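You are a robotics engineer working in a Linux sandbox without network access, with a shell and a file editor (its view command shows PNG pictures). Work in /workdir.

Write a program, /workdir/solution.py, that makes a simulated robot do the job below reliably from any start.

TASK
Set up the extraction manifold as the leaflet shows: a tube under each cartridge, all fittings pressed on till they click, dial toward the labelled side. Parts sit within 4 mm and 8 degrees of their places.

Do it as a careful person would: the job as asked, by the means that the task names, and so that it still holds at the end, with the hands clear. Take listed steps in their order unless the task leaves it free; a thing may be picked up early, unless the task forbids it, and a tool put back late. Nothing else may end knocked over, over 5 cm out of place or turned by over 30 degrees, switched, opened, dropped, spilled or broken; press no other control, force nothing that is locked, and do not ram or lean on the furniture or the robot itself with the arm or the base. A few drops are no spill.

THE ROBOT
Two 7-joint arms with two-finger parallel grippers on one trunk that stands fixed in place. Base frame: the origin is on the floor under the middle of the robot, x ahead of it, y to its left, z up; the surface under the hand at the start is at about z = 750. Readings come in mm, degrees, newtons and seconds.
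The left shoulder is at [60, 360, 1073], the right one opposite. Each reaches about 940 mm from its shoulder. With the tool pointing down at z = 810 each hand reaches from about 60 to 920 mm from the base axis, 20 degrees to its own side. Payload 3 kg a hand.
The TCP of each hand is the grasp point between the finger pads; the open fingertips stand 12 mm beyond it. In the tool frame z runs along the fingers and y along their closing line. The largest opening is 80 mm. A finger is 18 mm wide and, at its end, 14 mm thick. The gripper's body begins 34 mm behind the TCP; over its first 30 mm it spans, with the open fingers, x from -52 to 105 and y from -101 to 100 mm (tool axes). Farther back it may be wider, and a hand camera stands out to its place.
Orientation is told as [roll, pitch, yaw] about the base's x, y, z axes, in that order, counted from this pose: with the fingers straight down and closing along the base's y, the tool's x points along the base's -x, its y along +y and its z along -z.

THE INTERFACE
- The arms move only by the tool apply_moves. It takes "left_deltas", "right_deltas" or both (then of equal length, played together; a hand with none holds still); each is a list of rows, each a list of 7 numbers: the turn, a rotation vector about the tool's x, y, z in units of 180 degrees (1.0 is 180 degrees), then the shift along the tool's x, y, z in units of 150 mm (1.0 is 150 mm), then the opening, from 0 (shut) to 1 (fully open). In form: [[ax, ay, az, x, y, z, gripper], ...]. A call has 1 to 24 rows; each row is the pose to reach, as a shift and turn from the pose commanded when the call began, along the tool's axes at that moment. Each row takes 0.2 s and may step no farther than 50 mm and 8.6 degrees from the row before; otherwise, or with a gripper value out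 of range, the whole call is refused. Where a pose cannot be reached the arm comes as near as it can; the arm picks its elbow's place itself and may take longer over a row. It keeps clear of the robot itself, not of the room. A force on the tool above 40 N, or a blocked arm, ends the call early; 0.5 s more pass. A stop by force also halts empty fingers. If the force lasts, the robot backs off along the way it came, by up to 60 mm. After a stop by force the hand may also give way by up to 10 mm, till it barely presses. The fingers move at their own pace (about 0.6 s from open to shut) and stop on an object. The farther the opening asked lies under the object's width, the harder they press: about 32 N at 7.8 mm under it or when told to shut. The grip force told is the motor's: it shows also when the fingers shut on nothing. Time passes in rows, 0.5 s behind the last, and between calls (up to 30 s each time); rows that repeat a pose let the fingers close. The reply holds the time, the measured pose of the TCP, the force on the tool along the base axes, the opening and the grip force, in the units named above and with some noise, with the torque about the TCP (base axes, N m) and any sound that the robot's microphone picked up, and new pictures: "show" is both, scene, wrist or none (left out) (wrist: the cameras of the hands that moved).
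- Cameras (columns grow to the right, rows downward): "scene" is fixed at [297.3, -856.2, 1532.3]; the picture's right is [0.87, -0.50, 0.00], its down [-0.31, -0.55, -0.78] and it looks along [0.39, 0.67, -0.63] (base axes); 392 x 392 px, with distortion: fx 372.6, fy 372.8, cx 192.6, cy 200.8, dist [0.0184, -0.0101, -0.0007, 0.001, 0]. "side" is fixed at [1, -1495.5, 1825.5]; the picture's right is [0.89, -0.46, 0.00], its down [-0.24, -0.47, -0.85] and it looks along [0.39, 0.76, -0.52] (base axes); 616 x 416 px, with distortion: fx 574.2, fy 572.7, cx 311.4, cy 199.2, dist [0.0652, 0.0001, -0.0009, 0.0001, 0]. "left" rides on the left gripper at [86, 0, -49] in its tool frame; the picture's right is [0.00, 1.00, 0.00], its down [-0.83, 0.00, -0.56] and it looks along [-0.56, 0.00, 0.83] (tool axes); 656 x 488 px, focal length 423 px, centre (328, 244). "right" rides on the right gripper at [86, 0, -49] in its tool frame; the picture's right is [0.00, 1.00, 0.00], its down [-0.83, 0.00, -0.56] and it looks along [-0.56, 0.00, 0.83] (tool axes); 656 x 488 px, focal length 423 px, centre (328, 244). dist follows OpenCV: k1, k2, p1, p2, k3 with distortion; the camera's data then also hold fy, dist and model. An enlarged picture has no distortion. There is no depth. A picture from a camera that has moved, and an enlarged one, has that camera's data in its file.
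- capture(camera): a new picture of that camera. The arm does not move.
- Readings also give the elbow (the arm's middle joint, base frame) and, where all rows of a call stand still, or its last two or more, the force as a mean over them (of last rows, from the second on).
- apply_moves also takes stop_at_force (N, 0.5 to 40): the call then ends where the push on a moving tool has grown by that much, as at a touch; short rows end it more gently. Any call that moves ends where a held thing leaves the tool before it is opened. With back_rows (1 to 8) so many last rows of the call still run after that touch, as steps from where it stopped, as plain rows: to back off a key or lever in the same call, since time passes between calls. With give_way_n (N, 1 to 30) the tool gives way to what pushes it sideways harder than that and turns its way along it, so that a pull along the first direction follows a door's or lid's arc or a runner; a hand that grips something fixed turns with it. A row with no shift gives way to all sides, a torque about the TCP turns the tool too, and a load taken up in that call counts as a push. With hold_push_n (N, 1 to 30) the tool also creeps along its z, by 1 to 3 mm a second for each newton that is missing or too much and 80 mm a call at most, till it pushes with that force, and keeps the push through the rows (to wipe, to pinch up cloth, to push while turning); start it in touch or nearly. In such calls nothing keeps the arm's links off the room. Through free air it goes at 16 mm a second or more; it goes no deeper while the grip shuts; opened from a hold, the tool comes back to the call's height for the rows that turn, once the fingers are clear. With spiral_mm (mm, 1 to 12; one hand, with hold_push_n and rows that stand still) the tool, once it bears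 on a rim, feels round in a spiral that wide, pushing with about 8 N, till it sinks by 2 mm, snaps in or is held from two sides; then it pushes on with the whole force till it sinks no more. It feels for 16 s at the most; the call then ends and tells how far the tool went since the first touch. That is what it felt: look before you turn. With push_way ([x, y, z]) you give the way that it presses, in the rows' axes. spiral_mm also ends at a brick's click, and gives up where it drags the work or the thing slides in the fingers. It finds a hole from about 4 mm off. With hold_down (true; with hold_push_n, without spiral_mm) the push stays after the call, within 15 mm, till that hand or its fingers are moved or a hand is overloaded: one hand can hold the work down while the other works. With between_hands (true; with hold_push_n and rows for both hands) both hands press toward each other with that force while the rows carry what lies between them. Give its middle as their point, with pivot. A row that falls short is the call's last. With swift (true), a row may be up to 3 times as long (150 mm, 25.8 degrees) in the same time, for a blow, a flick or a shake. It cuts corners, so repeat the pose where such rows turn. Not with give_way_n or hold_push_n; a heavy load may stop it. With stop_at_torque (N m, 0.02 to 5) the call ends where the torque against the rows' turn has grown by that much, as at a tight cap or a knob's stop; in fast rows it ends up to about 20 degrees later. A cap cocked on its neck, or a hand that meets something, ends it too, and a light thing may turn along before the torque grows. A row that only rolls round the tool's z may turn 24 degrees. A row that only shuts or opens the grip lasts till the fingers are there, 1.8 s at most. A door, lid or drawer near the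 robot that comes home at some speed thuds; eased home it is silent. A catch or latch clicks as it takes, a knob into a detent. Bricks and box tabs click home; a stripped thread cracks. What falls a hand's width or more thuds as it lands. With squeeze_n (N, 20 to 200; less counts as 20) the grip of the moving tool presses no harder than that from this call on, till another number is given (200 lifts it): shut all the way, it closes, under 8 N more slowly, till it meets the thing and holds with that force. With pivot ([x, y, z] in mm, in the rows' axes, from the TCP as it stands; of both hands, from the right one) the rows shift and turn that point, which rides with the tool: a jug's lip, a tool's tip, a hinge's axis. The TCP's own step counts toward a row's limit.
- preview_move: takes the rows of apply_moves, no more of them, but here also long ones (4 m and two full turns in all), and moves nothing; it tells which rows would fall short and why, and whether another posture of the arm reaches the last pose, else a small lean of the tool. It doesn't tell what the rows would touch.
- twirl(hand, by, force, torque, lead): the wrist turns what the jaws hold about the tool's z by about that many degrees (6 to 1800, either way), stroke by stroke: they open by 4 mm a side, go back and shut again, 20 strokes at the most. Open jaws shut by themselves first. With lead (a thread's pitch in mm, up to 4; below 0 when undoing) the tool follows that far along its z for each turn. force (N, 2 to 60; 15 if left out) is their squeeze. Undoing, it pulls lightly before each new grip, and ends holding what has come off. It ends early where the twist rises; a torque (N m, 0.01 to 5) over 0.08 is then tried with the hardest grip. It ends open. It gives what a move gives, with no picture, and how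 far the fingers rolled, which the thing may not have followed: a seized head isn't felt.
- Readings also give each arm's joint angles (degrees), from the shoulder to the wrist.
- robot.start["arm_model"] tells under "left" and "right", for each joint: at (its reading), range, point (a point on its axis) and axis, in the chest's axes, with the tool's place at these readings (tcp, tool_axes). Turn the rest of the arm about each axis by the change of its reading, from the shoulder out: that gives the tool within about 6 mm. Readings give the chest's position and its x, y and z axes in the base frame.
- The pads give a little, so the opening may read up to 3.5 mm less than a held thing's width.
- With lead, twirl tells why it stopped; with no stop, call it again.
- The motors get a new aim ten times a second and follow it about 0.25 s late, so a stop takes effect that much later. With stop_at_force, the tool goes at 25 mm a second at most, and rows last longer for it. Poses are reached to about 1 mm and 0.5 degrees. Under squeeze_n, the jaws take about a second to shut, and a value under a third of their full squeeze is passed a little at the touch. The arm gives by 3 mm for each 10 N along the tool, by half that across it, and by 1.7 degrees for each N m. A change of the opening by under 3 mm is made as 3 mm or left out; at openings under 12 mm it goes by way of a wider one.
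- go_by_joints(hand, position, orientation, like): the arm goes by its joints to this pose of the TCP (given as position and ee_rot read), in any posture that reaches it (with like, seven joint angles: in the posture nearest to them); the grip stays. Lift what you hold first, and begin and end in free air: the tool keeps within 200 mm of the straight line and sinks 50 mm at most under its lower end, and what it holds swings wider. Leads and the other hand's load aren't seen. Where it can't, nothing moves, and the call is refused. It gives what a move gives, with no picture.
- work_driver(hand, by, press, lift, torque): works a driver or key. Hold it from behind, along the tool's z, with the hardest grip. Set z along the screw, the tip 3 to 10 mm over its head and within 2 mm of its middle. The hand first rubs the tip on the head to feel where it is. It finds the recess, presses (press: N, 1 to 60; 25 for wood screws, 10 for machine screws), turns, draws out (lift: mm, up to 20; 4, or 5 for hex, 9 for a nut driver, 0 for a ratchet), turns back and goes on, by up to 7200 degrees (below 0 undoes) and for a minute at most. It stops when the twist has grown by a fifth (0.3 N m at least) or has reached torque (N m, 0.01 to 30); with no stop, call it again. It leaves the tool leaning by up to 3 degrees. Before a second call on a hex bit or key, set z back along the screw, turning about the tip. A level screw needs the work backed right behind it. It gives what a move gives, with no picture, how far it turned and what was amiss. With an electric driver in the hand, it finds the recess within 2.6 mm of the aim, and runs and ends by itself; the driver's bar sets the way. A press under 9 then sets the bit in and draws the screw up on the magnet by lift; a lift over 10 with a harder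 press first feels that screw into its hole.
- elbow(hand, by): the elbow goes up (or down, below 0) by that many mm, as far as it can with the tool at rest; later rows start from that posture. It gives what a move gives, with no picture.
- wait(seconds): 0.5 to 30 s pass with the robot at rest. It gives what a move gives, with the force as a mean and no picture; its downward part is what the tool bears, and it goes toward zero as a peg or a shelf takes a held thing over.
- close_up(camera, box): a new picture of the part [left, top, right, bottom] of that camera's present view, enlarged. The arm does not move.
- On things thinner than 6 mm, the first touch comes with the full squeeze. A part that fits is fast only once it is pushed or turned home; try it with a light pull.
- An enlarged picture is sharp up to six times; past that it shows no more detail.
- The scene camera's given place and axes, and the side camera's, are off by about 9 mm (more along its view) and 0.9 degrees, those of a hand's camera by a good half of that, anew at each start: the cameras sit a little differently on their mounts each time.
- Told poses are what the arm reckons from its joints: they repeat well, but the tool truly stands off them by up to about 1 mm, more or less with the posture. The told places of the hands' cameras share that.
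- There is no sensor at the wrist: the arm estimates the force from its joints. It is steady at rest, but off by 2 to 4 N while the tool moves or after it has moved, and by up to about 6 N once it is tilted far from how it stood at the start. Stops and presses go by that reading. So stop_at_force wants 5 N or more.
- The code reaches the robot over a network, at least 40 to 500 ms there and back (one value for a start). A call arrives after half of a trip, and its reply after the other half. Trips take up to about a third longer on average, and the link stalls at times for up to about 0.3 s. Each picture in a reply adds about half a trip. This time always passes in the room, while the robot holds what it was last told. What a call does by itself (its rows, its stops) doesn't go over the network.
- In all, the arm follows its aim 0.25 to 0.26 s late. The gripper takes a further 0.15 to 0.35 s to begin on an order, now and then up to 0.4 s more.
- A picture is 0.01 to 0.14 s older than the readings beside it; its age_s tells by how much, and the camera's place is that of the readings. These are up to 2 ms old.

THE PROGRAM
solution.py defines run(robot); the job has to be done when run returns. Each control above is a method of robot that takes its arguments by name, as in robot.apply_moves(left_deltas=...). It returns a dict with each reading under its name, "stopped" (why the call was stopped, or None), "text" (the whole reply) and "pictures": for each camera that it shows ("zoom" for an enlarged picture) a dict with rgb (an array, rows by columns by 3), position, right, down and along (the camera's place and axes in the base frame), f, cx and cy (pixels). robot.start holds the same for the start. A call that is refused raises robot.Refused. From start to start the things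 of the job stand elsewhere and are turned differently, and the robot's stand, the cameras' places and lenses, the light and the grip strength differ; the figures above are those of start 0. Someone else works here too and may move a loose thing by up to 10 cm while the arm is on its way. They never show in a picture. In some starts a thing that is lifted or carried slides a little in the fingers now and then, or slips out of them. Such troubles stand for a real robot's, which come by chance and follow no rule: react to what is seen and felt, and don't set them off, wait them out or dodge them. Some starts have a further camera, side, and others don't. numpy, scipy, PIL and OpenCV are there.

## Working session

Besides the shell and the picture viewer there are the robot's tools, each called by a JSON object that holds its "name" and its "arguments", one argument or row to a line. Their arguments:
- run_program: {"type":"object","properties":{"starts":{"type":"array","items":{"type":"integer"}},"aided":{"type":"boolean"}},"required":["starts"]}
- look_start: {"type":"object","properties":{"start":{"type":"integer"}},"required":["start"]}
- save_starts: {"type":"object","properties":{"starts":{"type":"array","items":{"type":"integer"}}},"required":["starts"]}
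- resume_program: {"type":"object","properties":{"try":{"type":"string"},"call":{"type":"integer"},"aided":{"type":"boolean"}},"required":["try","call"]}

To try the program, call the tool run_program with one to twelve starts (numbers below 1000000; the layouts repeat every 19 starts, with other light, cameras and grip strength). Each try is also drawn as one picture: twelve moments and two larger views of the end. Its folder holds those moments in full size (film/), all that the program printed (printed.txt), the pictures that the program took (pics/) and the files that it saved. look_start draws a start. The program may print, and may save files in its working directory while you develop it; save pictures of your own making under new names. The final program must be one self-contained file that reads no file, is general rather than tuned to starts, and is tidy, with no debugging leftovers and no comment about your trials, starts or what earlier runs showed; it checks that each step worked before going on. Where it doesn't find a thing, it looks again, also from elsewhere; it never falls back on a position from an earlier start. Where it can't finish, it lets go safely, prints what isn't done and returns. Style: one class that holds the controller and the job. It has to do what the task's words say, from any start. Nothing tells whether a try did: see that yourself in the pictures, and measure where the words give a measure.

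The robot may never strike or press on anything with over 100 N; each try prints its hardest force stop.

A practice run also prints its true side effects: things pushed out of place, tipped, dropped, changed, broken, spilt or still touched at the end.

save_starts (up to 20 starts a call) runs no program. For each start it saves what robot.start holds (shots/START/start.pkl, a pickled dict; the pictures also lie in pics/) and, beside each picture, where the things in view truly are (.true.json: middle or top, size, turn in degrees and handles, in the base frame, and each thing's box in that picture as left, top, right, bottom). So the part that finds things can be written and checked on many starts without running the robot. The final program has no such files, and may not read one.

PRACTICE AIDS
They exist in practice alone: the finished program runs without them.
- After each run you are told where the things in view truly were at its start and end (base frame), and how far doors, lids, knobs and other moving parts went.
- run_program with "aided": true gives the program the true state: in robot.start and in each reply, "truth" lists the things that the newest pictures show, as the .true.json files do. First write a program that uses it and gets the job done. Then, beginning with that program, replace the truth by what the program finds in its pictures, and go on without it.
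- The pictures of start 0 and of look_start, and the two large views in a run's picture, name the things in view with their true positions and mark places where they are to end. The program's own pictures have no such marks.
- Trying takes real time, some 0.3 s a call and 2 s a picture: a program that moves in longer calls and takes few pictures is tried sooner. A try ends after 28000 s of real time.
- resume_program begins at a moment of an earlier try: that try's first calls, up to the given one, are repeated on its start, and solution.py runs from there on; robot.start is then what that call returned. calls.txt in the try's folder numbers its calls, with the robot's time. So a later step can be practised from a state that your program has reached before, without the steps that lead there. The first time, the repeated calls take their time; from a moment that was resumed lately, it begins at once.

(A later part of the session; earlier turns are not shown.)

```bash
cd /workdir; cat src/g_work.py
```

```text
    # ---- handling

    def close_look(self, hand, name, more=()):
        return self.look(hand, np.vstack([skin(moved(self.pose(name), SHAPES[kind_of(name)]), 50), *more]))

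    def check_tank(self, hand):
        """Only the label and the barb tell where the glass is, and they show best from the front."""
        self.travel(hand, self.pose('tank') @ looking((-190, 70, 190), (-47, 45, 20), 0))
        if not self.refit('tank', [self.close_look(hand, 'tank')], UPRIGHT):
            raise RuntimeError('the tank is not where it was')

    def check_at_rest(self, hand, name):
        """Looks closely where a thing stands or lies."""
        kind, pose = kind_of(name), self.pose(name)
        if upright(pose):
            seen = self.refit(name, [self.close_look(hand, name)], SEATED if kind in NEEDED else UPRIGHT)
        else:
            poses = twins(kind, pose)
            view = self.close_look(hand, name, [carry(each, [(0, 0, 0), (0, 0, GRIP[kind][3])]) for each in poses])
            found, score = best_fit(kind, poses, [view], self.shapes([name]), LOOSE * [1, 1, 0.2, 0.5, 0.5, 1], (6, 4, 2, 1.2, 1.2))
            self.note(name, found)
            seen = score >= CLEAR
        if not seen:
            self.doubted.append(pose)
            self.forget(name)
            raise RuntimeError(f'the {kind} is not where it should be')

    def check_in_jaws(self, hand, name, view):
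        """Looks how a thing sits in the jaws; it may have slid or turned between the pads."""
        kind, tool, others = kind_of(name), self.pose(hand), self.shapes([name])
        pose, score = best_fit(kind, spun(kind, self.pose(name)), [view], others, IN_JAWS, (4, 2, 1.2, 1.2), tool)
        if score < FIRM:
            slid = [tool @ frame(x, 0, z, pitch=pitch) @ self.things[name][1]
                    for x in (0, -6, 6) for z in (3, -3, 9) for pitch in (0, -15, 15, -30, 30, -45, 45)]
            other, _ = best_fit(kind, slid, [view], others, SLID, (5, 3, 2), tool)
            other, better = best_fit(kind, spun(kind, other), [view], others, SLID, (4, 2, 1.2, 1.2), tool)
            if better > score + 0.1:
                pose, score = other, better
        if score < SEEN:
            raise RuntimeError(f'the {kind} is not seen in the jaws')
        self.note(name, pose, hand)

    def take(self, move):
        """Takes hold of the thing; tells False, with nothing touched, if it lies otherwise than was thought."""
        name, hand, way = move.name, move.hand, move.grip
        if hand != self.working:
            self.park(self.working)
        self.working, self.opening[hand] = hand, way.opening
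        if 'tank' in (name, move.host):
            self.check_tank(hand)
        planned = self.pose(name) @ way.take
        self.attempt = planned
        self.travel(hand, planned @ frame(z=-60))
        if name != 'tank':
            self.check_at_rest(hand, name)
        tool = self.pose(name) @ way.take
        if np.any(np.greater(gap(tool, planned), (4, 8))):
            return False
        tool = frame(*tool[:2, 3], planned[2, 3], untwist(tool @ inv(planned))[5]) @ frame(*-planned[:3, 3]) @ planned
        if (self.move(hand, tool @ frame(z=-25), 20) or self.move(hand, tool, 8, stop_at_force=10)
                or (inv(tool) @ self.pose(hand))[2, 3] < -3):
            self.move(hand, tool @ frame(z=-60))
            raise RuntimeError(f'the hand met something on its way to the {kind_of(name)}')
        off = untwist(inv(self.pose(hand)) @ self.pose(name) @ way.take)
        if not -4 < self.set_jaws(hand, 0) - way.width < 2.5:
            self.set_jaws(hand, way.opening)
            self.move(hand, tool @ frame(z=-60))
            raise RuntimeError(f'the {kind_of(name)} was missed')
        self.things[name], self.taken_at = (hand, twist(off * [1, 0, 1, 0, 1, 0]) @ inv(way.held)), tool
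        return True

    def holding(self, move, seat, height):
        """The tool pose that holds the thing so high over its seat."""
        return raised(seat, height) @ inv(self.things[move.name][1])

    def aim(self, move):
        """Brings the thing just over the mouth, looking from two heights; gives its seat, or None if the thing has slid."""
        name, hand, host = move.name, move.hand, move.host
        seat, views = self.pose(host) @ move.seat, []
        mouth = frame(*raised(seat, move.depth)[:3, 3])
        self.attempt = self.holding(move, seat, 0)
        if not upright(seat):
            self.travel(hand, self.holding(move, seat, 18), move.lift)
            return seat
        for height in (45 if move.depth and host == 'rack' else 18, 4) if move.depth else (18,):
            if views:
                self.move(hand, self.holding(move, seat, move.depth + height), 15)
            else:
                self.travel(hand, self.holding(move, seat, move.depth + height), move.lift)
            views.append(self.close_look(hand, name, [carry(mouth, list(itertools.product((-15, 15), (-35, 35), [0])))]))
            self.check_in_jaws(hand, name, views[-1])
            if np.any(np.greater(gap(inv(self.things[name][1]), move.grip.held), (4, 5))):
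                return None
            views[-1].hand += moved(self.pose(name), SHAPES[kind_of(name)])
            if move.depth and host != 'carrier':
                slack, least = (LABEL_BELOW, FAINT) if host == 'tank' else (NEAR_MOUTH, SEEN)
                pose, score = fit(kind_of(host), self.pose(host), views, self.shapes([name, host]), slack, axes=mouth)
                if score >= least:
                    seat = pose @ move.seat
                elif 0 < score < {'tank': 0, 'rack': FAINT / 2}.get(host, SEEN):
                    raise RuntimeError(f'the {kind_of(host)} is not where it was')
        if move.depth and host != 'rack':
            self.shift(host, frame(*(seat - self.pose(host) @ move.seat)[:2, 3]) @ self.pose(host))
        return seat

    def ease(self, hand):
        """Takes back the push that the arm, like a spring, still holds."""
        if self.state[hand + '_ft_force'][2] > 4:
            self.move(hand, raised(self.pose(hand), 0.3 * self.state[hand + '_ft_force'][2]))

    def insert(self, move, seat):
        """Lowers the thing into its seat; wherever it bears on a rim, it feels round for the way in. Tells if it is home."""
        def height():
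            return self.pose(move.name)[2, 3] - seat[2, 3]

        def lower(to, **options):
            self.move(hand, raised(self.pose(hand), to - height()), 8, **options)

        hand = move.hand
        if not move.depth:
            self.move(hand, self.holding(move, seat, 0.7), 8, stop_at_force=8)
            return True
        aim, spirals = move.depth - 4, 0
        self.move(hand, self.holding(move, seat, aim), 5)
        for _ in range(5):
            if height() > aim + 2:
                if spirals == 2:
                    break
                self.ease(hand)
                self.play({hand: [self.pose(hand)] * 4}, hold_push_n=8, spiral_mm=4, push_way=(-self.pose(hand)[2, :3]).tolist())
                self.ease(hand)
                spirals += 1
            if height() > 10:
                lower(3, stop_at_force=12)
            aim = max(height() - 5, -1)
            lower(aim)
            if height() < 4:
                return True
        return False

    def press(self, move, seat):
        """Pushes a fitting straight home, harder at a second go. Tells if it has clicked."""
        for force in (24, 34):
            self.play({move.hand: [self.holding(move, seat, height) for height in np.linspace(move.depth + 2, -18, 24)]},
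                      stop_at_force=force)
            if any(sound in self.state.get('heard', '') for sound in ('snap', 'click')):
                self.clicked = self.next_step()[0]
                return True
            self.move(move.hand, self.holding(move, seat, move.depth + 2), 8)
        return False

    def let_go(self, hand, name):
        """Opens the jaws, the wider the more room there is, and rises."""
        self.ease(hand)
        tool, solids = self.pose(hand), self.obstacles([name])
        least, *wider = (min(80, round(self.state[hand + '_opening']) + PLAY + more) for more in (1, 5, 9, 13))
        roomy = [opening for opening in wider if all(room_around(raised(tool, height), balls, solids, 3) >= 3
                                                     for height in (0, 15, 30) for balls in hand_balls(opening)[:2])]
        self.set_jaws(hand, max([least, *roomy]))
        self.move(hand, raised(self.pose(hand), 45), 20)

    def put(self, move):
        """Brings the held thing to its seat and lets go; tells False, still holding it, if it has slid in the jaws."""
        name, hand, seat = move.name, move.hand, self.aim(move)
        if seat is None:
            return False
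        if not (self.press if move.host != 'rack' and kind_of(name) in FITTINGS else self.insert)(move, seat):
            self.move(hand, self.holding(move, seat, move.depth + 15))
            raise RuntimeError(f'the {kind_of(name)} does not go in')
        self.things[name] = move.host, move.seat
        self.let_go(hand, name)
        self.check_at_rest(hand, name)
        if move.host == 'tank':  # what sits in the glass shows better where that is
            found, self.things[name] = self.pose(name), (move.host, move.seat)
            self.shift(name, found)
        return True

    def sweep(self, name, move):
        """Pushes a lying thing along the bench with the held stick, and looks where it has got to."""
        hand, seat = move.hand, self.aim(move)
        if seat is None:
            return
        begin, there = self.holding(move, seat, 0), self.pose(name)[:3, 3] + move.way / 2
        self.spent.append(begin)
        if not self.move(hand, begin, 8, stop_at_force=6):
            self.move(hand, frame(*move.way) @ begin, 8, stop_at_force=6)
            self.move(hand, frame(*unit(move.way) * -4) @ self.pose(hand))
        self.move(hand, raised(self.pose(hand), 45), 20)
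        self.forget(name)
        self.travel(hand, looking(there + (-90, 75, 270), there + (0, 75, 0)))
        self.find(kind_of(name), self.lying(kind_of(name), [self.look(hand)]))
        if name not in self.things:
            raise RuntimeError(f'the {kind_of(name)} is out of sight')

    def draw(self, move):
        """Slides the tank along the bench, its front wall lifted a little."""
        hand, start = move.hand, self.pose(move.hand)
        goal = frame(*(self.pose('rack') @ move.seat - self.pose('tank'))[:2, 3]) @ start
        self.play({hand: [raised(start, 3), *glide([raised(start, 3), raised(goal, 3)], 4, 6), goal]})
        self.note('tank', frame(*(self.pose(hand) - start)[:2, 3]) @ inv(self.pose(hand) @ inv(start)) @ self.pose('tank'))
        self.drawn = True
        self.let_go(hand, 'tank')

    # ---- the whole job

    def survey(self):
        self.opening = dict.fromkeys(HANDS, 80)
        views = self.overview()
        for hand in () if self.surveys else HANDS:
            self.mount[hand] = camera_mount(views[hand])
        self.surveys += 1
        self.find_all([view for pair in zip(*views.values()) for view in pair])
        self.park('left' if self.working == 'right' else 'right')

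    def set_down(self, hand, name):
        """Sets a thing down by feel, however it sits in the jaws: a big one where it was taken, a small one in the open."""
        tool, solids = self.taken_at, self.obstacles()
        if kind_of(name) in NEEDED:
            places = list(itertools.product((-45, -65, -85), range(-260, 300, 20)))
            spots = np.array([self.pose('rack') @ frame(x, y, 14) @ DOWN for x, y in places])
            costs = [-room_around(spot, np.array([[0, 0, -20, -1e-6]]), solids, 70) / 10 - x / 40 for spot, (x, _) in zip(spots, places)]
            tool = spots[next(self.feasible(hand, spots, np.array(costs), 30, solids, 100), [np.argmin(costs)])[0]]
        self.travel(hand, raised(tool, 110), 15)
        self.move(hand, tool, 8, stop_at_force=6)
        self.forget(name)
        self.let_go(hand, name)

    def free_hand(self):
        """Puts away what the hand holds, in the rack if that can be done."""
        hand = self.working
        for name in self.held_by(hand):
            if self.set_jaws(hand, 0) < 5:
                self.forget(name)
                continue
            move, self.in_trouble = None if self.in_trouble == name else self.to_rack(name, self.pose(name), None), name
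            if not (move and self.put(move)):
                self.set_down(hand, name)
        self.in_trouble = None
        if self.surveys:
            self.travel(hand, PARKING[hand], 30)

    def do_step(self):
        """Makes moves until the next step is done."""
        number, step = self.next_step()
        for _ in range(MOST_MOVES):
            move = self.plan(step)
            if (self.held_by(move.hand) or self.take(move)) and move.act(move) and move.host != 'rack':
                self.placed[number] = move.name
                return
        raise RuntimeError(f'no way was found to bring a {step[0]} to its place')

    def build(self):
        """Goes through the steps. After a setback it frees the hand and looks the bench over again."""
        setbacks = collections.Counter()
        while len(self.placed) < len(STEPS):
            try:
                self.free_hand()
                self.survey()
                while len(self.placed) < len(STEPS):
                    self.do_step()
            except (RuntimeError, self.robot.Refused) as trouble:
                self.report(trouble)
                self.spent += [] if self.attempt is None else [self.attempt]
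                self.attempt = None
                setbacks[len(self.placed)] += 1
                if setbacks[len(self.placed)] > MOST_SETBACKS:
                    return

    def report(self, trouble):
        print(f'Setback: {trouble}.')

    def finish(self):
        """Leaves the hands empty and clear, and tells what isn't done."""
        for _ in range(3):
            try:
                self.free_hand()
                break
            except (RuntimeError, self.robot.Refused) as trouble:
                self.report(trouble)
        left = collections.Counter(kind for step, (kind, *_) in enumerate(STEPS) if step not in self.placed)
        print('Not in place: ' + ', '.join(f'{number} x {kind}' for kind, number in left.items()) if left else 'The manifold is set up.')


def run(robot):
    job = ManifoldJob(robot)
    job.build()
    job.finish()
```

```bash
cd /workdir; cat src/a_shapes.py
```

```text
"""Sets up a solid-phase extraction manifold with two arms and their hand cameras.

Every thing is a few boxes and rods. These shapes are fitted to the edges in the
pictures, and they are the obstacles by which grips and ways are chosen. A part
that lies on the bench is first stood up in the rack and then taken from above.

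Lengths are in mm, angles in degrees, poses are 4 x 4 matrices. A thing's own frame
has its origin at its foot or tip, z up, x to its back and y toward place 1.
"""
import collections
import functools
import itertools
from types import SimpleNamespace

import cv2
import numpy as np
from scipy import ndimage
from scipy.optimize import least_squares
from scipy.spatial.transform import Rotation

BENCH = 750.0
HANDS = ('left', 'right')
PLACES = (81, 53, 25, -25, -53, -81)


# ---------------------------------------------------------------- poses

def frame(x=0.0, y=0.0, z=0.0, yaw=0.0, pitch=0.0, roll=0.0):
    pose = np.eye(4)
    if yaw or pitch or roll:
        pose[:3, :3] = Rotation.from_euler('ZYX', [yaw, pitch, roll], degrees=True).as_matrix()
    pose[:3, 3] = x, y, z
    return pose


def twist(step):
    """The pose made of a shift and a rotation vector."""
    pose = frame(*step[:3])
    pose[:3, :3] = Rotation.from_rotvec(step[3:6], degrees=True).as_matrix()
    return pose


def untwist(pose):
    return np.r_[pose[:3, 3], Rotation.from_matrix(pose[:3, :3]).as_rotvec(degrees=True)]


def gap(first, second):
    """The distance and the angle between two poses."""
    step = untwist(inv(first) @ second)
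    return norm(step[:3]), norm(step[3:])


def carry(pose, points):
    return np.asarray(points) @ pose[:3, :3].T + pose[:3, 3]


def raised(pose, height):
    return frame(z=height) @ pose


def upright(pose):
    return pose[2, 2] > 0.8


def heading(vector):
    return np.degrees(np.arctan2(vector[1], vector[0]))


def unit(vectors):
    return vectors / (norm(vectors, axis=-1, keepdims=True) + 1e-9)


inv, norm = np.linalg.inv, np.linalg.norm
DOWN = frame(pitch=180)
SIZE = np.array([656.0, 488.0])
CAMERA = frame(86, 0, -49, pitch=-34.27) @ frame(yaw=90)


# ---------------------------------------------------------------- shapes

# Blueness, greenness and darkness against the bench.
COLOURS = {'bench': (0, 0, 0), 'white': (0, 0, 0), 'grey': (0, 0, 0), 'glass': (0, 0, 0),
           'dark': (0, 0, -0.2), 'blue': (0.27, -0.05, -0.09), 'green': (0.06, 0.17, -0.12),
           'red': (-0.31, -0.165, -0.08), 'amber': (-0.22, -0.025, -0.11), 'brass': (-0.18, 0.035, -0.1)}
NAMES, TINTS = list(COLOURS), np.array(list(COLOURS.values()))


def box(colour, x, y, z, base=frame()):
    low, high = np.array([x, y, z], float).T
    return NAMES.index(colour), False, base @ frame(*(low + high) / 2), (high - low) / 2


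def rod(colour, radius, z, base=frame()):
    return NAMES.index(colour), True, base @ frame(z=np.mean(z)), np.array([radius, radius, np.ptp(z) / 2])


def hole(colour, radius, x, y, z):
    return rod(colour, radius, (z - 1, z + 0.05), frame(x, y))


def moved(pose, shape):
    return [(colour, is_rod, pose @ place, half) for colour, is_rod, place, half in shape]


RACK_SEATS = {'stopcock': [frame(0, 42 * k, 5) for k in range(6)],
              'cartridge': [frame(68, 42 * k, 4) for k in range(1, 6)],
              'tube': [frame(134.3, 42 * k, 4) for k in range(1, 6)],
              'gauge': [frame(134.3, 2, 34)]}
RACK_SEATS['plug'] = RACK_SEATS['stopcock']

# The first solid of a shape is the mark by which it is spotted.
SHAPES = {
    'stopcock': [rod('blue', 5.8, (8, 36.8)), rod('white', 1.9, (0.3, 8)), rod('white', 4.2, (-9, 7), frame(z=17, pitch=90)),
                 box('white', (-14, -9.2), (-1.7, 1.7), (9.2, 24.8))],
    'plug': [rod('red', 6, (8, 25.6)), rod('red', 1.9, (0.3, 8))],
    'cartridge': [rod('green', 7.7, (39, 69)), rod('white', 7.7, (11, 39)), rod('white', 7.7, (69, 75)),
                  rod('white', 10.5, (75, 76.5)), rod('white', 1.9, (0.3, 11)), hole('dark', 6.5, 0, 0, 76.5)],
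    'tube': [rod('amber', 7.75, (5, 81)), rod('white', 7.9, (81, 89.2)), rod('amber', 7.75, (89.2, 99.3)), rod('amber', 5, (0, 5))],
    'gauge': [rod('brass', 4, (0, 25)), rod('brass', 7, (10, 17.5)), rod('brass', 4.5, (17.5, 25)),
              rod('dark', 20.9, (-8.8, 8.8), frame(z=45, pitch=90)), rod('white', 18.9, (-9, -8), frame(z=45, pitch=90))],
    'carrier': [box('blue', (-10.5, 10.5), (-6.7, 6.7), (64, 101.2)), box('white', (-17, 17), (-94.7, 94.7), (58.5, 63.2)),
                box('white', (-39.5, 39.5), (-96.7, 96.7), (10, 11.2)), box('glass', (-39.5, 39.5), (-97, 97), (0, 10))],
    'lid': [box('blue', (-15.2, 15.2), (-8.2, 8.2), (19, 41)), box('white', (-50, 50), (-107.4, 107.4), (9.8, 17.3)),
            box('white', (-41, 41), (-98, 98), (0, 9.8)), rod('brass', 8.8, (18, 30.5), frame(37)),
            *(rod('dark', 5.9, (18.2, 27.4), frame(y=y)) for y in PLACES)],
    'tank': [box('blue', (-47.6, -47.5), (-40, 40), (11.6, 30.4)),
             rod('brass', 6.7, (104.9, 111), frame(z=30, roll=-90)), rod('brass', 3.7, (111, 126.6), frame(z=30, roll=-90)),
             *(box('glass', x, (-105, 105), (0, 122)) for x in ((-47.5, -42.5), (42.5, 47.5))),
             *(box('glass', (-47.5, 47.5), y, (0, 122)) for y in ((-105, -100), (100, 105)))],
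    'rack': [box('grey', (-27, 33), (-19.5, 231), (0, 13)), box('grey', (33, 98), (-19.5, 231), (0, 33.5)),
             box('grey', (98, 170), (-19.5, 231), (0, 44)),
             *(hole('dark', 2.4, *seat[:2, 3], 13) for seat in RACK_SEATS['stopcock']),
             *(hole('dark', 9, *seat[:2, 3], 33.5) for seat in RACK_SEATS['cartridge']),
             *(hole('dark', 9, *seat[:2, 3], 44) for seat in RACK_SEATS['tube'])],
}
SHAPES['filled rack'] = [rod(colour, 7.75, z, seat) for seat in RACK_SEATS['tube'] for colour, z in
                         (('amber', (40, 81)), ('white', (81, 89)), ('amber', (89, 99.5)))] + SHAPES['rack']

# Behind the rack stand the leaflet and other people's things: the arms keep out of there.
KEEP_OUT = [box('glass', (0, 600), (-1500, 1500), (0, 700), frame(224, pitch=16))]


def hand_shape(opening):
    """The gripper and its camera in the tool frame; the pads come first."""
    fingers = [box(colour, (-x, x), sorted(side * (opening / 2 + np.array(y))), z)
               for colour, x, y, z in (('dark', 9, (0, 14), (-6.5, 12)), ('grey', 10, (3, 20), (-20, -6.5)),
                                       ('grey', 10.5, (9, 25), (-34, -20))) for side in (-1, 1)]
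    return fingers + [box('white', (-20, 20), (-95, 95), (-42, -34)), box('white', (-28, 28), (-101, 101), (-110, -42)),
                      box('white', (-52, -28), (-18, 18), (-83, -49)),
                      box('dark', (0, 66), (-8, 8), (-5.5, 5.5), frame(26, 0, -91, pitch=-22)),
                      box('dark', (-12, 12), (-12, 12), (-25, -1), CAMERA)]


def stack(shape):
    colour, is_rod, pose, half = map(np.array, zip(*shape))
    return SimpleNamespace(colour=colour, is_rod=is_rod, turn=pose[:, :3, :3], middle=pose[:, :3, 3], half=half)


def skin(shape, step):
    """Points all over the surface of a shape."""
    points = []
    for _, is_rod, pose, half in shape:
        grid = np.array(list(itertools.product(*(np.linspace(-h, h, int(np.ceil(2 * h / step)) + 1) for h in half))))
        grid = grid[(np.abs(grid) > half - 1e-6).any(1)]
        if is_rod:
            grid[:, :2] *= np.minimum(1, half[0] / (norm(grid[:, :2], axis=1, keepdims=True) + 1e-9))
        points.append(carry(pose, grid))
    return np.vstack(points)


def cover(shape, step, radius=0):
    """Balls (x, y, z, radius) on the surface of a shape."""
    points = skin(shape, step)
    return np.c_[points, np.full(len(points), radius)]


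@functools.lru_cache(maxsize=None)
def hand_balls(opening):
    """Groups of balls that cover the hand. Those of the pads are hollow: they may come a little nearer to things."""
    shape = hand_shape(opening)
    wrist = np.array([[0, 0, -125, 52], [0, 0, -165, 52], [0, 0, -210, 55], [0, 0, -250, 45], [0, -58, -132, 32.0]])
    return [cover(shape[:2], 5, -2), cover(shape[2:6], 7.5), cover(shape[-2:], 6), cover(shape[6:-2], 9), wrist]


def room_around(pose, balls, solids, most):
    """The least distance from the balls to the solids and (but for hollow balls) to the bench, told up to `most`."""
    points, radii = carry(pose, balls[:, :3]), balls[:, 3]
    room = min(most, (points[:, 2] - radii).min() - BENCH) if radii[0] >= 0 else most
    extent = np.einsum('mij,mj->mi', np.abs(solids.turn), solids.half) + most + radii.max()
    for k in np.flatnonzero(((solids.middle + extent > points.min(0)) & (solids.middle - extent < points.max(0))).all(1)):
        local = (points - solids.middle[k]) @ solids.turn[k]
        beyond = np.abs(local) - solids.half[k]
        if solids.is_rod[k]:
            beyond = np.c_[np.hypot(local[:, 0], local[:, 1]) - solids.half[k, 0], beyond[:, 2]]
        outside = np.maximum(beyond, 0)
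        distance = np.sqrt(np.einsum('ni,ni->n', outside, outside))
        room = min(room, (np.where(distance > 0, distance, -1) - radii).min())
        if room < 0:
            break
    return room


def cast(solids, eye, points):
    """For the rays from the eye through the points: the first solid met and how far off it is."""
    rays, away = unit(points - eye), eye - solids.middle
    close = (away ** 2 - solids.half ** 2).sum(1) < (rays @ away.T) ** 2
    ray, solid = np.nonzero(close & (solids.colour != NAMES.index('glass')))
    origin, half = np.einsum('mji,mj->im', solids.turn, away)[:, solid], solids.half[solid].T
    way = np.einsum('pji,pj->ip', solids.turn[solid], rays[ray]) + 1e-12
    ends = (-half - origin) / way, (half - origin) / way
    near, far = np.minimum(*ends), np.maximum(*ends)
    a, b = (way[:2] ** 2).sum(0), (origin[:2] * way[:2]).sum(0)
    square = b * b - a * ((origin[:2] ** 2).sum(0) - half[0] ** 2)
    root = np.sign(square) * np.sqrt(np.abs(square))
    enter = np.maximum(near[2], np.where(solids.is_rod[solid], (-b - root) / a, near[:2].max(0)))
    leave = np.minimum(far[2], np.where(solids.is_rod[solid], (-b + root) / a, far[:2].min(0)))
    depth = np.full(close.shape, np.inf)
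    depth[ray, solid] = np.where((enter < leave) & (enter > 0), enter, np.inf)
    return np.where(depth.min(1) < np.inf, depth.argmin(1), -1), depth.min(1)
```

```bash
cd /workdir; cat src/d_class.py; cat t91.py t92.py
```

```text
# ---------------------------------------------------------------- the job

# Where the cameras look from and at, left hand and right hand together.
OVERVIEWS = ((((380, 150, 1170), (600, 150)), ((380, -420, 1170), (620, -420))),
             (((520, 400, 1110), (590, 130)), ((520, -190, 1110), (600, -450))),
             (((560, 110, 1130), (600, 110)), ((560, -310, 1130), (600, -310))),
             (((520, -60, 1110), (590, 160)), ((500, -600, 1110), (590, -330))),
             (((400, 90, 1000), (540, 90)), ((390, -280, 1000), (560, -280))))
PARKING = {'left': frame(250, 660, 1100) @ DOWN, 'right': frame(250, -680, 1100) @ DOWN}

MOST_MOVES, MOST_SETBACKS = 40, 4  # for one step
SWING_ROOM = 140  # how far over the tallest thing the TCP stays when the arm goes by its joints
REACH = 738  # how far from its shoulder a hand can hold the gauge, clear of the cartridges

NEEDED = {'tube': 5, 'cartridge': 5, 'stopcock': 5, 'plug': 1, 'gauge': 1}
STANDING = {'rack': [frame(z=BENCH, yaw=yaw) for yaw in range(-30, 31, 3)],
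            'tank': [frame(z=BENCH, yaw=yaw) for yaw in range(-45, 46, 3)],
            'lid': [frame(z=BENCH + 4, yaw=yaw) for yaw in range(0, 360, 6)],
            'carrier': [frame(z=BENCH + 4, yaw=yaw) for yaw in range(-90, 90, 10)]}
LYING = {'stopcock': [frame(z=6, pitch=90) @ frame(yaw=spin) for spin in (102, -102)],
         'cartridge': [frame(z=7.25, pitch=87.55)], 'plug': [frame(z=6, pitch=90)], 'tube': [frame(z=8, pitch=90)],
         'gauge': [frame(z=9, pitch=90) @ frame(yaw=spin) for spin in (0, 180)]}

# How far a fit may shift a thing (x, y, z) and turn it (about x, y, z), and the shares of its edges that it must meet.
UPRIGHT = np.array([20, 20, 0.2, 0.05, 0.05, 10])
SEATED = np.array([2, 2, 1.5, 1, 1, 20])
LOOSE = np.array([10, 10, 1, 3, 3, 20])
IN_JAWS = np.array([0.4, 0.3, 1.5, 0.5, 2, 3])
SLID = np.array([5, 0.3, 5, 0.5, 15, 10])
NEAR_MOUTH = np.array([2, 2, 0.5, 0.05, 0.05, 0.3])
LABEL_BELOW = np.array([2, 0.1, 0.1, 0.05, 0.05, 0.3])
ASKEW = np.array([10, 10, 6, 8, 8, 15])
FAINT, SEEN, CLEAR, SURE, FIRM = 0.2, 0.3, 0.42, 0.48, 0.62

# The leaflet's steps: what goes on or into what, its seat there, and how far under the mouth that seat lies.
# A number stands for the thing that was placed in that step.
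STEPS = [('carrier', 'tank', frame(z=8), 114),
         *(('tube', 'carrier', frame(y=y, z=4), 59) for y in PLACES[:5]),
         ('lid', 'tank', frame(z=113), 9),
         *(('stopcock', 'lid', frame(y=y, z=20), 8) for y in PLACES[:5]),
         ('plug', 'lid', frame(y=PLACES[5], z=20), 8),
         *(('cartridge', step, frame(z=29), 8) for step in range(7, 12)),
         ('gauge', 'lid', frame(37, z=21), 10)]
FITTINGS = ('stopcock', 'plug', 'cartridge', 'gauge')
RACK_DEPTH = {'stopcock': 8, 'plug': 8, 'cartridge': 29.5, 'tube': 40, 'gauge': 10}


def kind_of(name):
    return name.rstrip(' 0123456789')


class ManifoldJob:
    """Drives the robot, keeps track of where things are, and builds up the manifold."""

    def __init__(self, robot):
        self.robot, self.state = robot, robot.start
        self.arms = {hand: self.read_arm(robot.start['arm_model'][hand]) for hand in HANDS}
        self.opening = dict.fromkeys(HANDS, 80.0)
        self.mount = dict.fromkeys(HANDS, frame())
        self.white = {}
        self.things = {}  # name: (what holds it, its pose there)
        self.placed = {}  # step: name
        self.working = 'right'
        self.surveys, self.drawn = 0, False
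        self.spent = []  # tool poses that are better not tried again
        self.doubted = []  # poses at which a close look showed nothing
        self.attempt = self.taken_at = self.in_trouble = self.clicked = None

    # ---- what is where

    def read_arm(self, model):
        chest, tool = frame(*self.state['chest position']), frame(*model['tcp'])
        chest[:3, :3], tool[:3, :3] = (Rotation.from_matrix(np.transpose(axes)).as_matrix()
                                       for axes in (self.state['chest axes'], model['tool_axes']))
        low, high = np.transpose(model['range']) + [[4], [-4]]
        low[3] = 45  # an elbow any straighter gains no reach
        return SimpleNamespace(chest=chest, tool=tool, point=np.array(model['point']), axis=unit(np.array(model['axis'])),
                               at=np.array(model['at']), low=low, high=high)

    def joints(self, hand):
        return np.array(self.state[hand + '_joint angles'], float)

    def pose(self, name):
        if name is None:
            return frame()
        if name in HANDS:
            return frame(*self.state[name + '_position'], *self.state[name + '_ee_rot'][::-1]) @ DOWN
        holder, pose = self.things[name]
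        return self.pose(holder) @ pose

    def note(self, name, pose, holder=None):
        self.things[name] = holder, inv(self.pose(holder)) @ pose

    def base(self, name):
        """The lowest thing of the stack that a thing is part of."""
        holder = self.things[name][0]
        return self.base(holder) if holder in self.things else name

    def shift(self, name, pose):
        """Notes that a thing has moved, and its whole stack with it."""
        base = self.base(name)
        self.note(base, pose @ inv(self.pose(name)) @ self.pose(base))

    def next_step(self):
        """The number of the first step that isn't done, and that step with its host's name."""
        number = min(set(range(len(STEPS))) - set(self.placed))
        kind, host, seat, depth = STEPS[number]
        return number, (kind, self.placed.get(host, host), seat, depth)

    def held_by(self, holder):
        return [name for name, (other, _) in self.things.items() if other == holder]

    def shapes(self, without=()):
        return [solid for name in self.things if name not in without
                for solid in moved(self.pose(name), SHAPES[kind_of(name)])]

    def obstacles(self, without=()):
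        keep_out = moved(self.pose('rack') if 'rack' in self.things else frame(500, z=BENCH), KEEP_OUT)
        return stack(self.shapes([*without, *self.held_by(self.working)]) + keep_out)

    # ---- moving

    def play(self, paths, **options):
        """Takes each hand through its tool poses; tells why it stopped, if it did."""
        starts = {hand: self.pose(hand) for hand in paths}
        length = max(map(len, paths.values()))
        for first in range(0, length, 24):
            rows = {}
            for hand, path in paths.items():
                part = [path[min(k, len(path) - 1)] for k in range(first, min(first + 24, length))]
                steps = [untwist(inv(starts[hand]) @ pose) for pose in part]
                rows[hand + '_deltas'] = [np.r_[step[3:] / 180, step[:3] / 150, self.opening[hand] / 80].tolist()
                                          for step in steps]
                starts[hand] = part[-1]
            self.state = self.robot.apply_moves(**rows, **options)
            if self.state['stopped']:
                break
        return self.state['stopped']

    def move(self, hand, goal, pace=30, **options):
        return self.play({hand: glide([self.pose(hand), goal], pace, 6)}, **options)

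    def set_jaws(self, hand, opening):
        self.opening[hand] = opening
        self.play({hand: [self.pose(hand)]})
        return self.state[hand + '_opening']

    def swing(self, hand, posture, halvings=3):
        """Goes to a posture by the joints, in shorter legs where that is refused; tells why it stopped, if it did."""
        goal = chain(self.arms[hand], posture[None])[2][0]
        yaw, pitch, roll = Rotation.from_matrix((goal @ DOWN)[:3, :3]).as_euler('ZYX', degrees=True)
        try:
            self.state = self.robot.go_by_joints(hand=hand, position=goal[:3, 3].tolist(),
                                                 orientation=[roll, pitch, yaw], like=posture.tolist())
        except self.robot.Refused as refusal:
            halfway = (self.joints(hand) + posture) / 2
            return self.swing(hand, halfway, halvings - 1) or self.swing(hand, posture, halvings - 1) if halvings else str(refusal)
        return self.state['stopped']

    def body(self, hand):
        """Balls that cover the hand and what it holds, in the tool frame."""
        loads = [cover(moved(self.things[name][1], SHAPES[kind_of(name)]), 12) for name in self.held_by(hand)]
        return loads + hand_balls(round(max(self.opening[hand], self.state[hand + '_opening'])))

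    def column(self, hand, tool, posture, heights):
        """The tool pose taken up to each height, drawn toward the shoulder as far as the reach asks, and its postures."""
        arm, pulls = self.arms[hand], (0, 15, 30, 50, 80, 120, -40, -80)
        inward = unit(carry(arm.chest, arm.point[0])[:2] - tool[:2, 3])
        tools = np.array([frame(*inward * np.clip(pull, -rise, rise), rise) @ tool
                          for rise in np.maximum(0, heights - tool[2, 3]) for pull in pulls])
        joints, reached = nearest_postures(arm, tools, [posture] * len(tools))
        reached = reached.reshape(len(heights), len(pulls))
        chosen = np.maximum.accumulate((reached.argmax(1) + len(pulls) * np.arange(len(heights))) * reached.any(1))
        return tools[chosen], joints[chosen]

    def way(self, hand, start, goal, posture, lowest):
        """Tool poses up from the start, across, and down to the goal, as low as is clear; the postures at the corners."""
        body, solids = self.body(hand), self.obstacles()
        heights = np.arange(min(start[2, 3], goal[2, 3]), 1230, 25)
        ups, firsts = self.column(hand, start, self.joints(hand), heights)
        downs, lasts = self.column(hand, goal, posture, heights)
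        for k in np.flatnonzero(heights >= lowest):
            length = gap(ups[k], downs[k])[0] + 2.5 * np.abs(lasts[k] - firsts[k]).max()
            places, axes, tools = chain(self.arms[hand], np.linspace(firsts[k], lasts[k], int(length / 25) + 2))
            if all(room_at(*each, body, solids, 18) >= 18 for each in zip(tools, places, axes)):
                break
        return [start, *ups[:k + 1]], [ups[k], *tools[1:-1], downs[k]], [*downs[k::-1], goal], firsts[k], lasts[k]

    def travel(self, hand, goal, lift=0):
        """Goes straight up by `lift`, then over everything to the goal.

        Where the forearm has to twist, the arm goes by its joints. That way can't be foreseen, so it is taken high up.
        """
        (posture,), _ = postures(self.arms[hand], goal[None])
        tops = [pose[2, 3] + np.abs(pose[2, :3]) @ half for *_, pose, half in self.shapes(self.held_by(hand))]
        high = max(tops, default=np.inf) + SWING_ROOM
        for by_joints in (False, True):
            now = self.pose(hand)
            up, across, down, first, last = self.way(hand, raised(now, lift), goal, posture, by_joints * min(high, 1200))
            rise = (glide([now, up[0]], 30, 6) if lift else []) + glide(up, 60, 12)
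            if by_joints:
                stop = (self.play({hand: rise}, swift=True) or self.swing(hand, last)
                        or self.play({hand: glide([self.pose(hand), *down[1:]], 60, 12)}, swift=True))
            elif abs(last[2] - first[2]) < 25 and abs(last[4] - first[4]) < 35:
                rows = rise + [up[-1]] + glide(across, 80, 16) + [down[0]] + glide(down, 45, 12)
                stop, lift = self.play({hand: rows}, swift=True), 0
            else:
                continue
            if stop:
                raise RuntimeError(f'the {hand} arm was stopped on its way: {stop}')
            if np.all(np.less(gap(self.pose(hand), goal), (8, 3))):
                return
        raise RuntimeError(f'the {hand} arm does not get there')

    def park(self, hand):
        if gap(self.pose(hand), PARKING[hand])[0] > 20:
            self.travel(hand, PARKING[hand])

    # ---- seeing

    def look(self, hand, points=None):
        """A picture from the hand's camera; with points, enlarged to the part that holds them."""
        if points is None:
            picture = self.robot.capture(camera=hand)['pictures'][hand]
        else:
            whole = SimpleNamespace(pose=self.pose(hand) @ CAMERA @ self.mount[hand], focal=422.9, centre=SIZE / 2)
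            pixels = np.clip(project(whole, points), 0, SIZE)
            half = SIZE / 2 * np.clip(((np.ptp(pixels, axis=0) + 44) / SIZE).max(), 1 / 6, 1)
            middle = np.clip((pixels.min(0) + pixels.max(0)) / 2, half, SIZE - half)
            picture = self.robot.close_up(camera=hand, box=np.r_[middle - half, middle + half].tolist())['pictures']['zoom']
        told = frame(*picture['position'])
        told[:3, :3] = Rotation.from_matrix(np.c_[picture['right'], picture['down'], picture['along']]).as_matrix()
        rgb = np.ascontiguousarray(picture['rgb'])
        white = self.white.setdefault(hand, np.median(rgb.reshape(-1, 3), 0) + 1)
        return SimpleNamespace(rgb=rgb, image=balanced(rgb, white), told=told, pose=told @ self.mount[hand],
                               focal=picture['f'], centre=np.array([picture['cx'], picture['cy']]) - 0.5,
                               hand=moved(self.pose(hand), hand_shape(self.state[hand + '_opening'])))

    def overview(self):
        """Both hands go round the bench, by another way each time; gives each one's views."""
        views, aside = {hand: [] for hand in HANDS}, (0, (0, 50, 20), (-30, -50, 20))[self.surveys % 3]
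        for stations in OVERVIEWS[:-1] if self.placed else OVERVIEWS:
            self.play({hand: glide([self.pose(hand), looking(np.add(eye, aside), (*target, BENCH))], 90, 20)
                       for hand, (eye, target) in zip(HANDS, stations)}, swift=True)
            for hand in HANDS:
                views[hand].append(self.look(hand))
        return views
exec(open('/workdir/dev/off.py').read())
exec(open('/workdir/t21.py').read().split("if __name__")[0].split('\n',1)[1])
job,V=resurvey(sys.argv[1]); job.find_all(V); print(dry(job,True))
exec(open('/workdir/dev/off.py').read())
job,V=resurvey(sys.argv[1]); job.find_all(V); n=sys.argv[2]; p=job.pose(n); print(show(inv(job.pose('rack'))@p))
for ts in (True,False):
    for w in lying_grips(kind_of(n),p,ts):
        if w.held is w.take or np.allclose(w.held,w.take): print(ts,w.opening,why(job,n,p@w.take,w.opening))
for h in HANDS: print(h,len(job.grips(h,n,p,False,10)))
```

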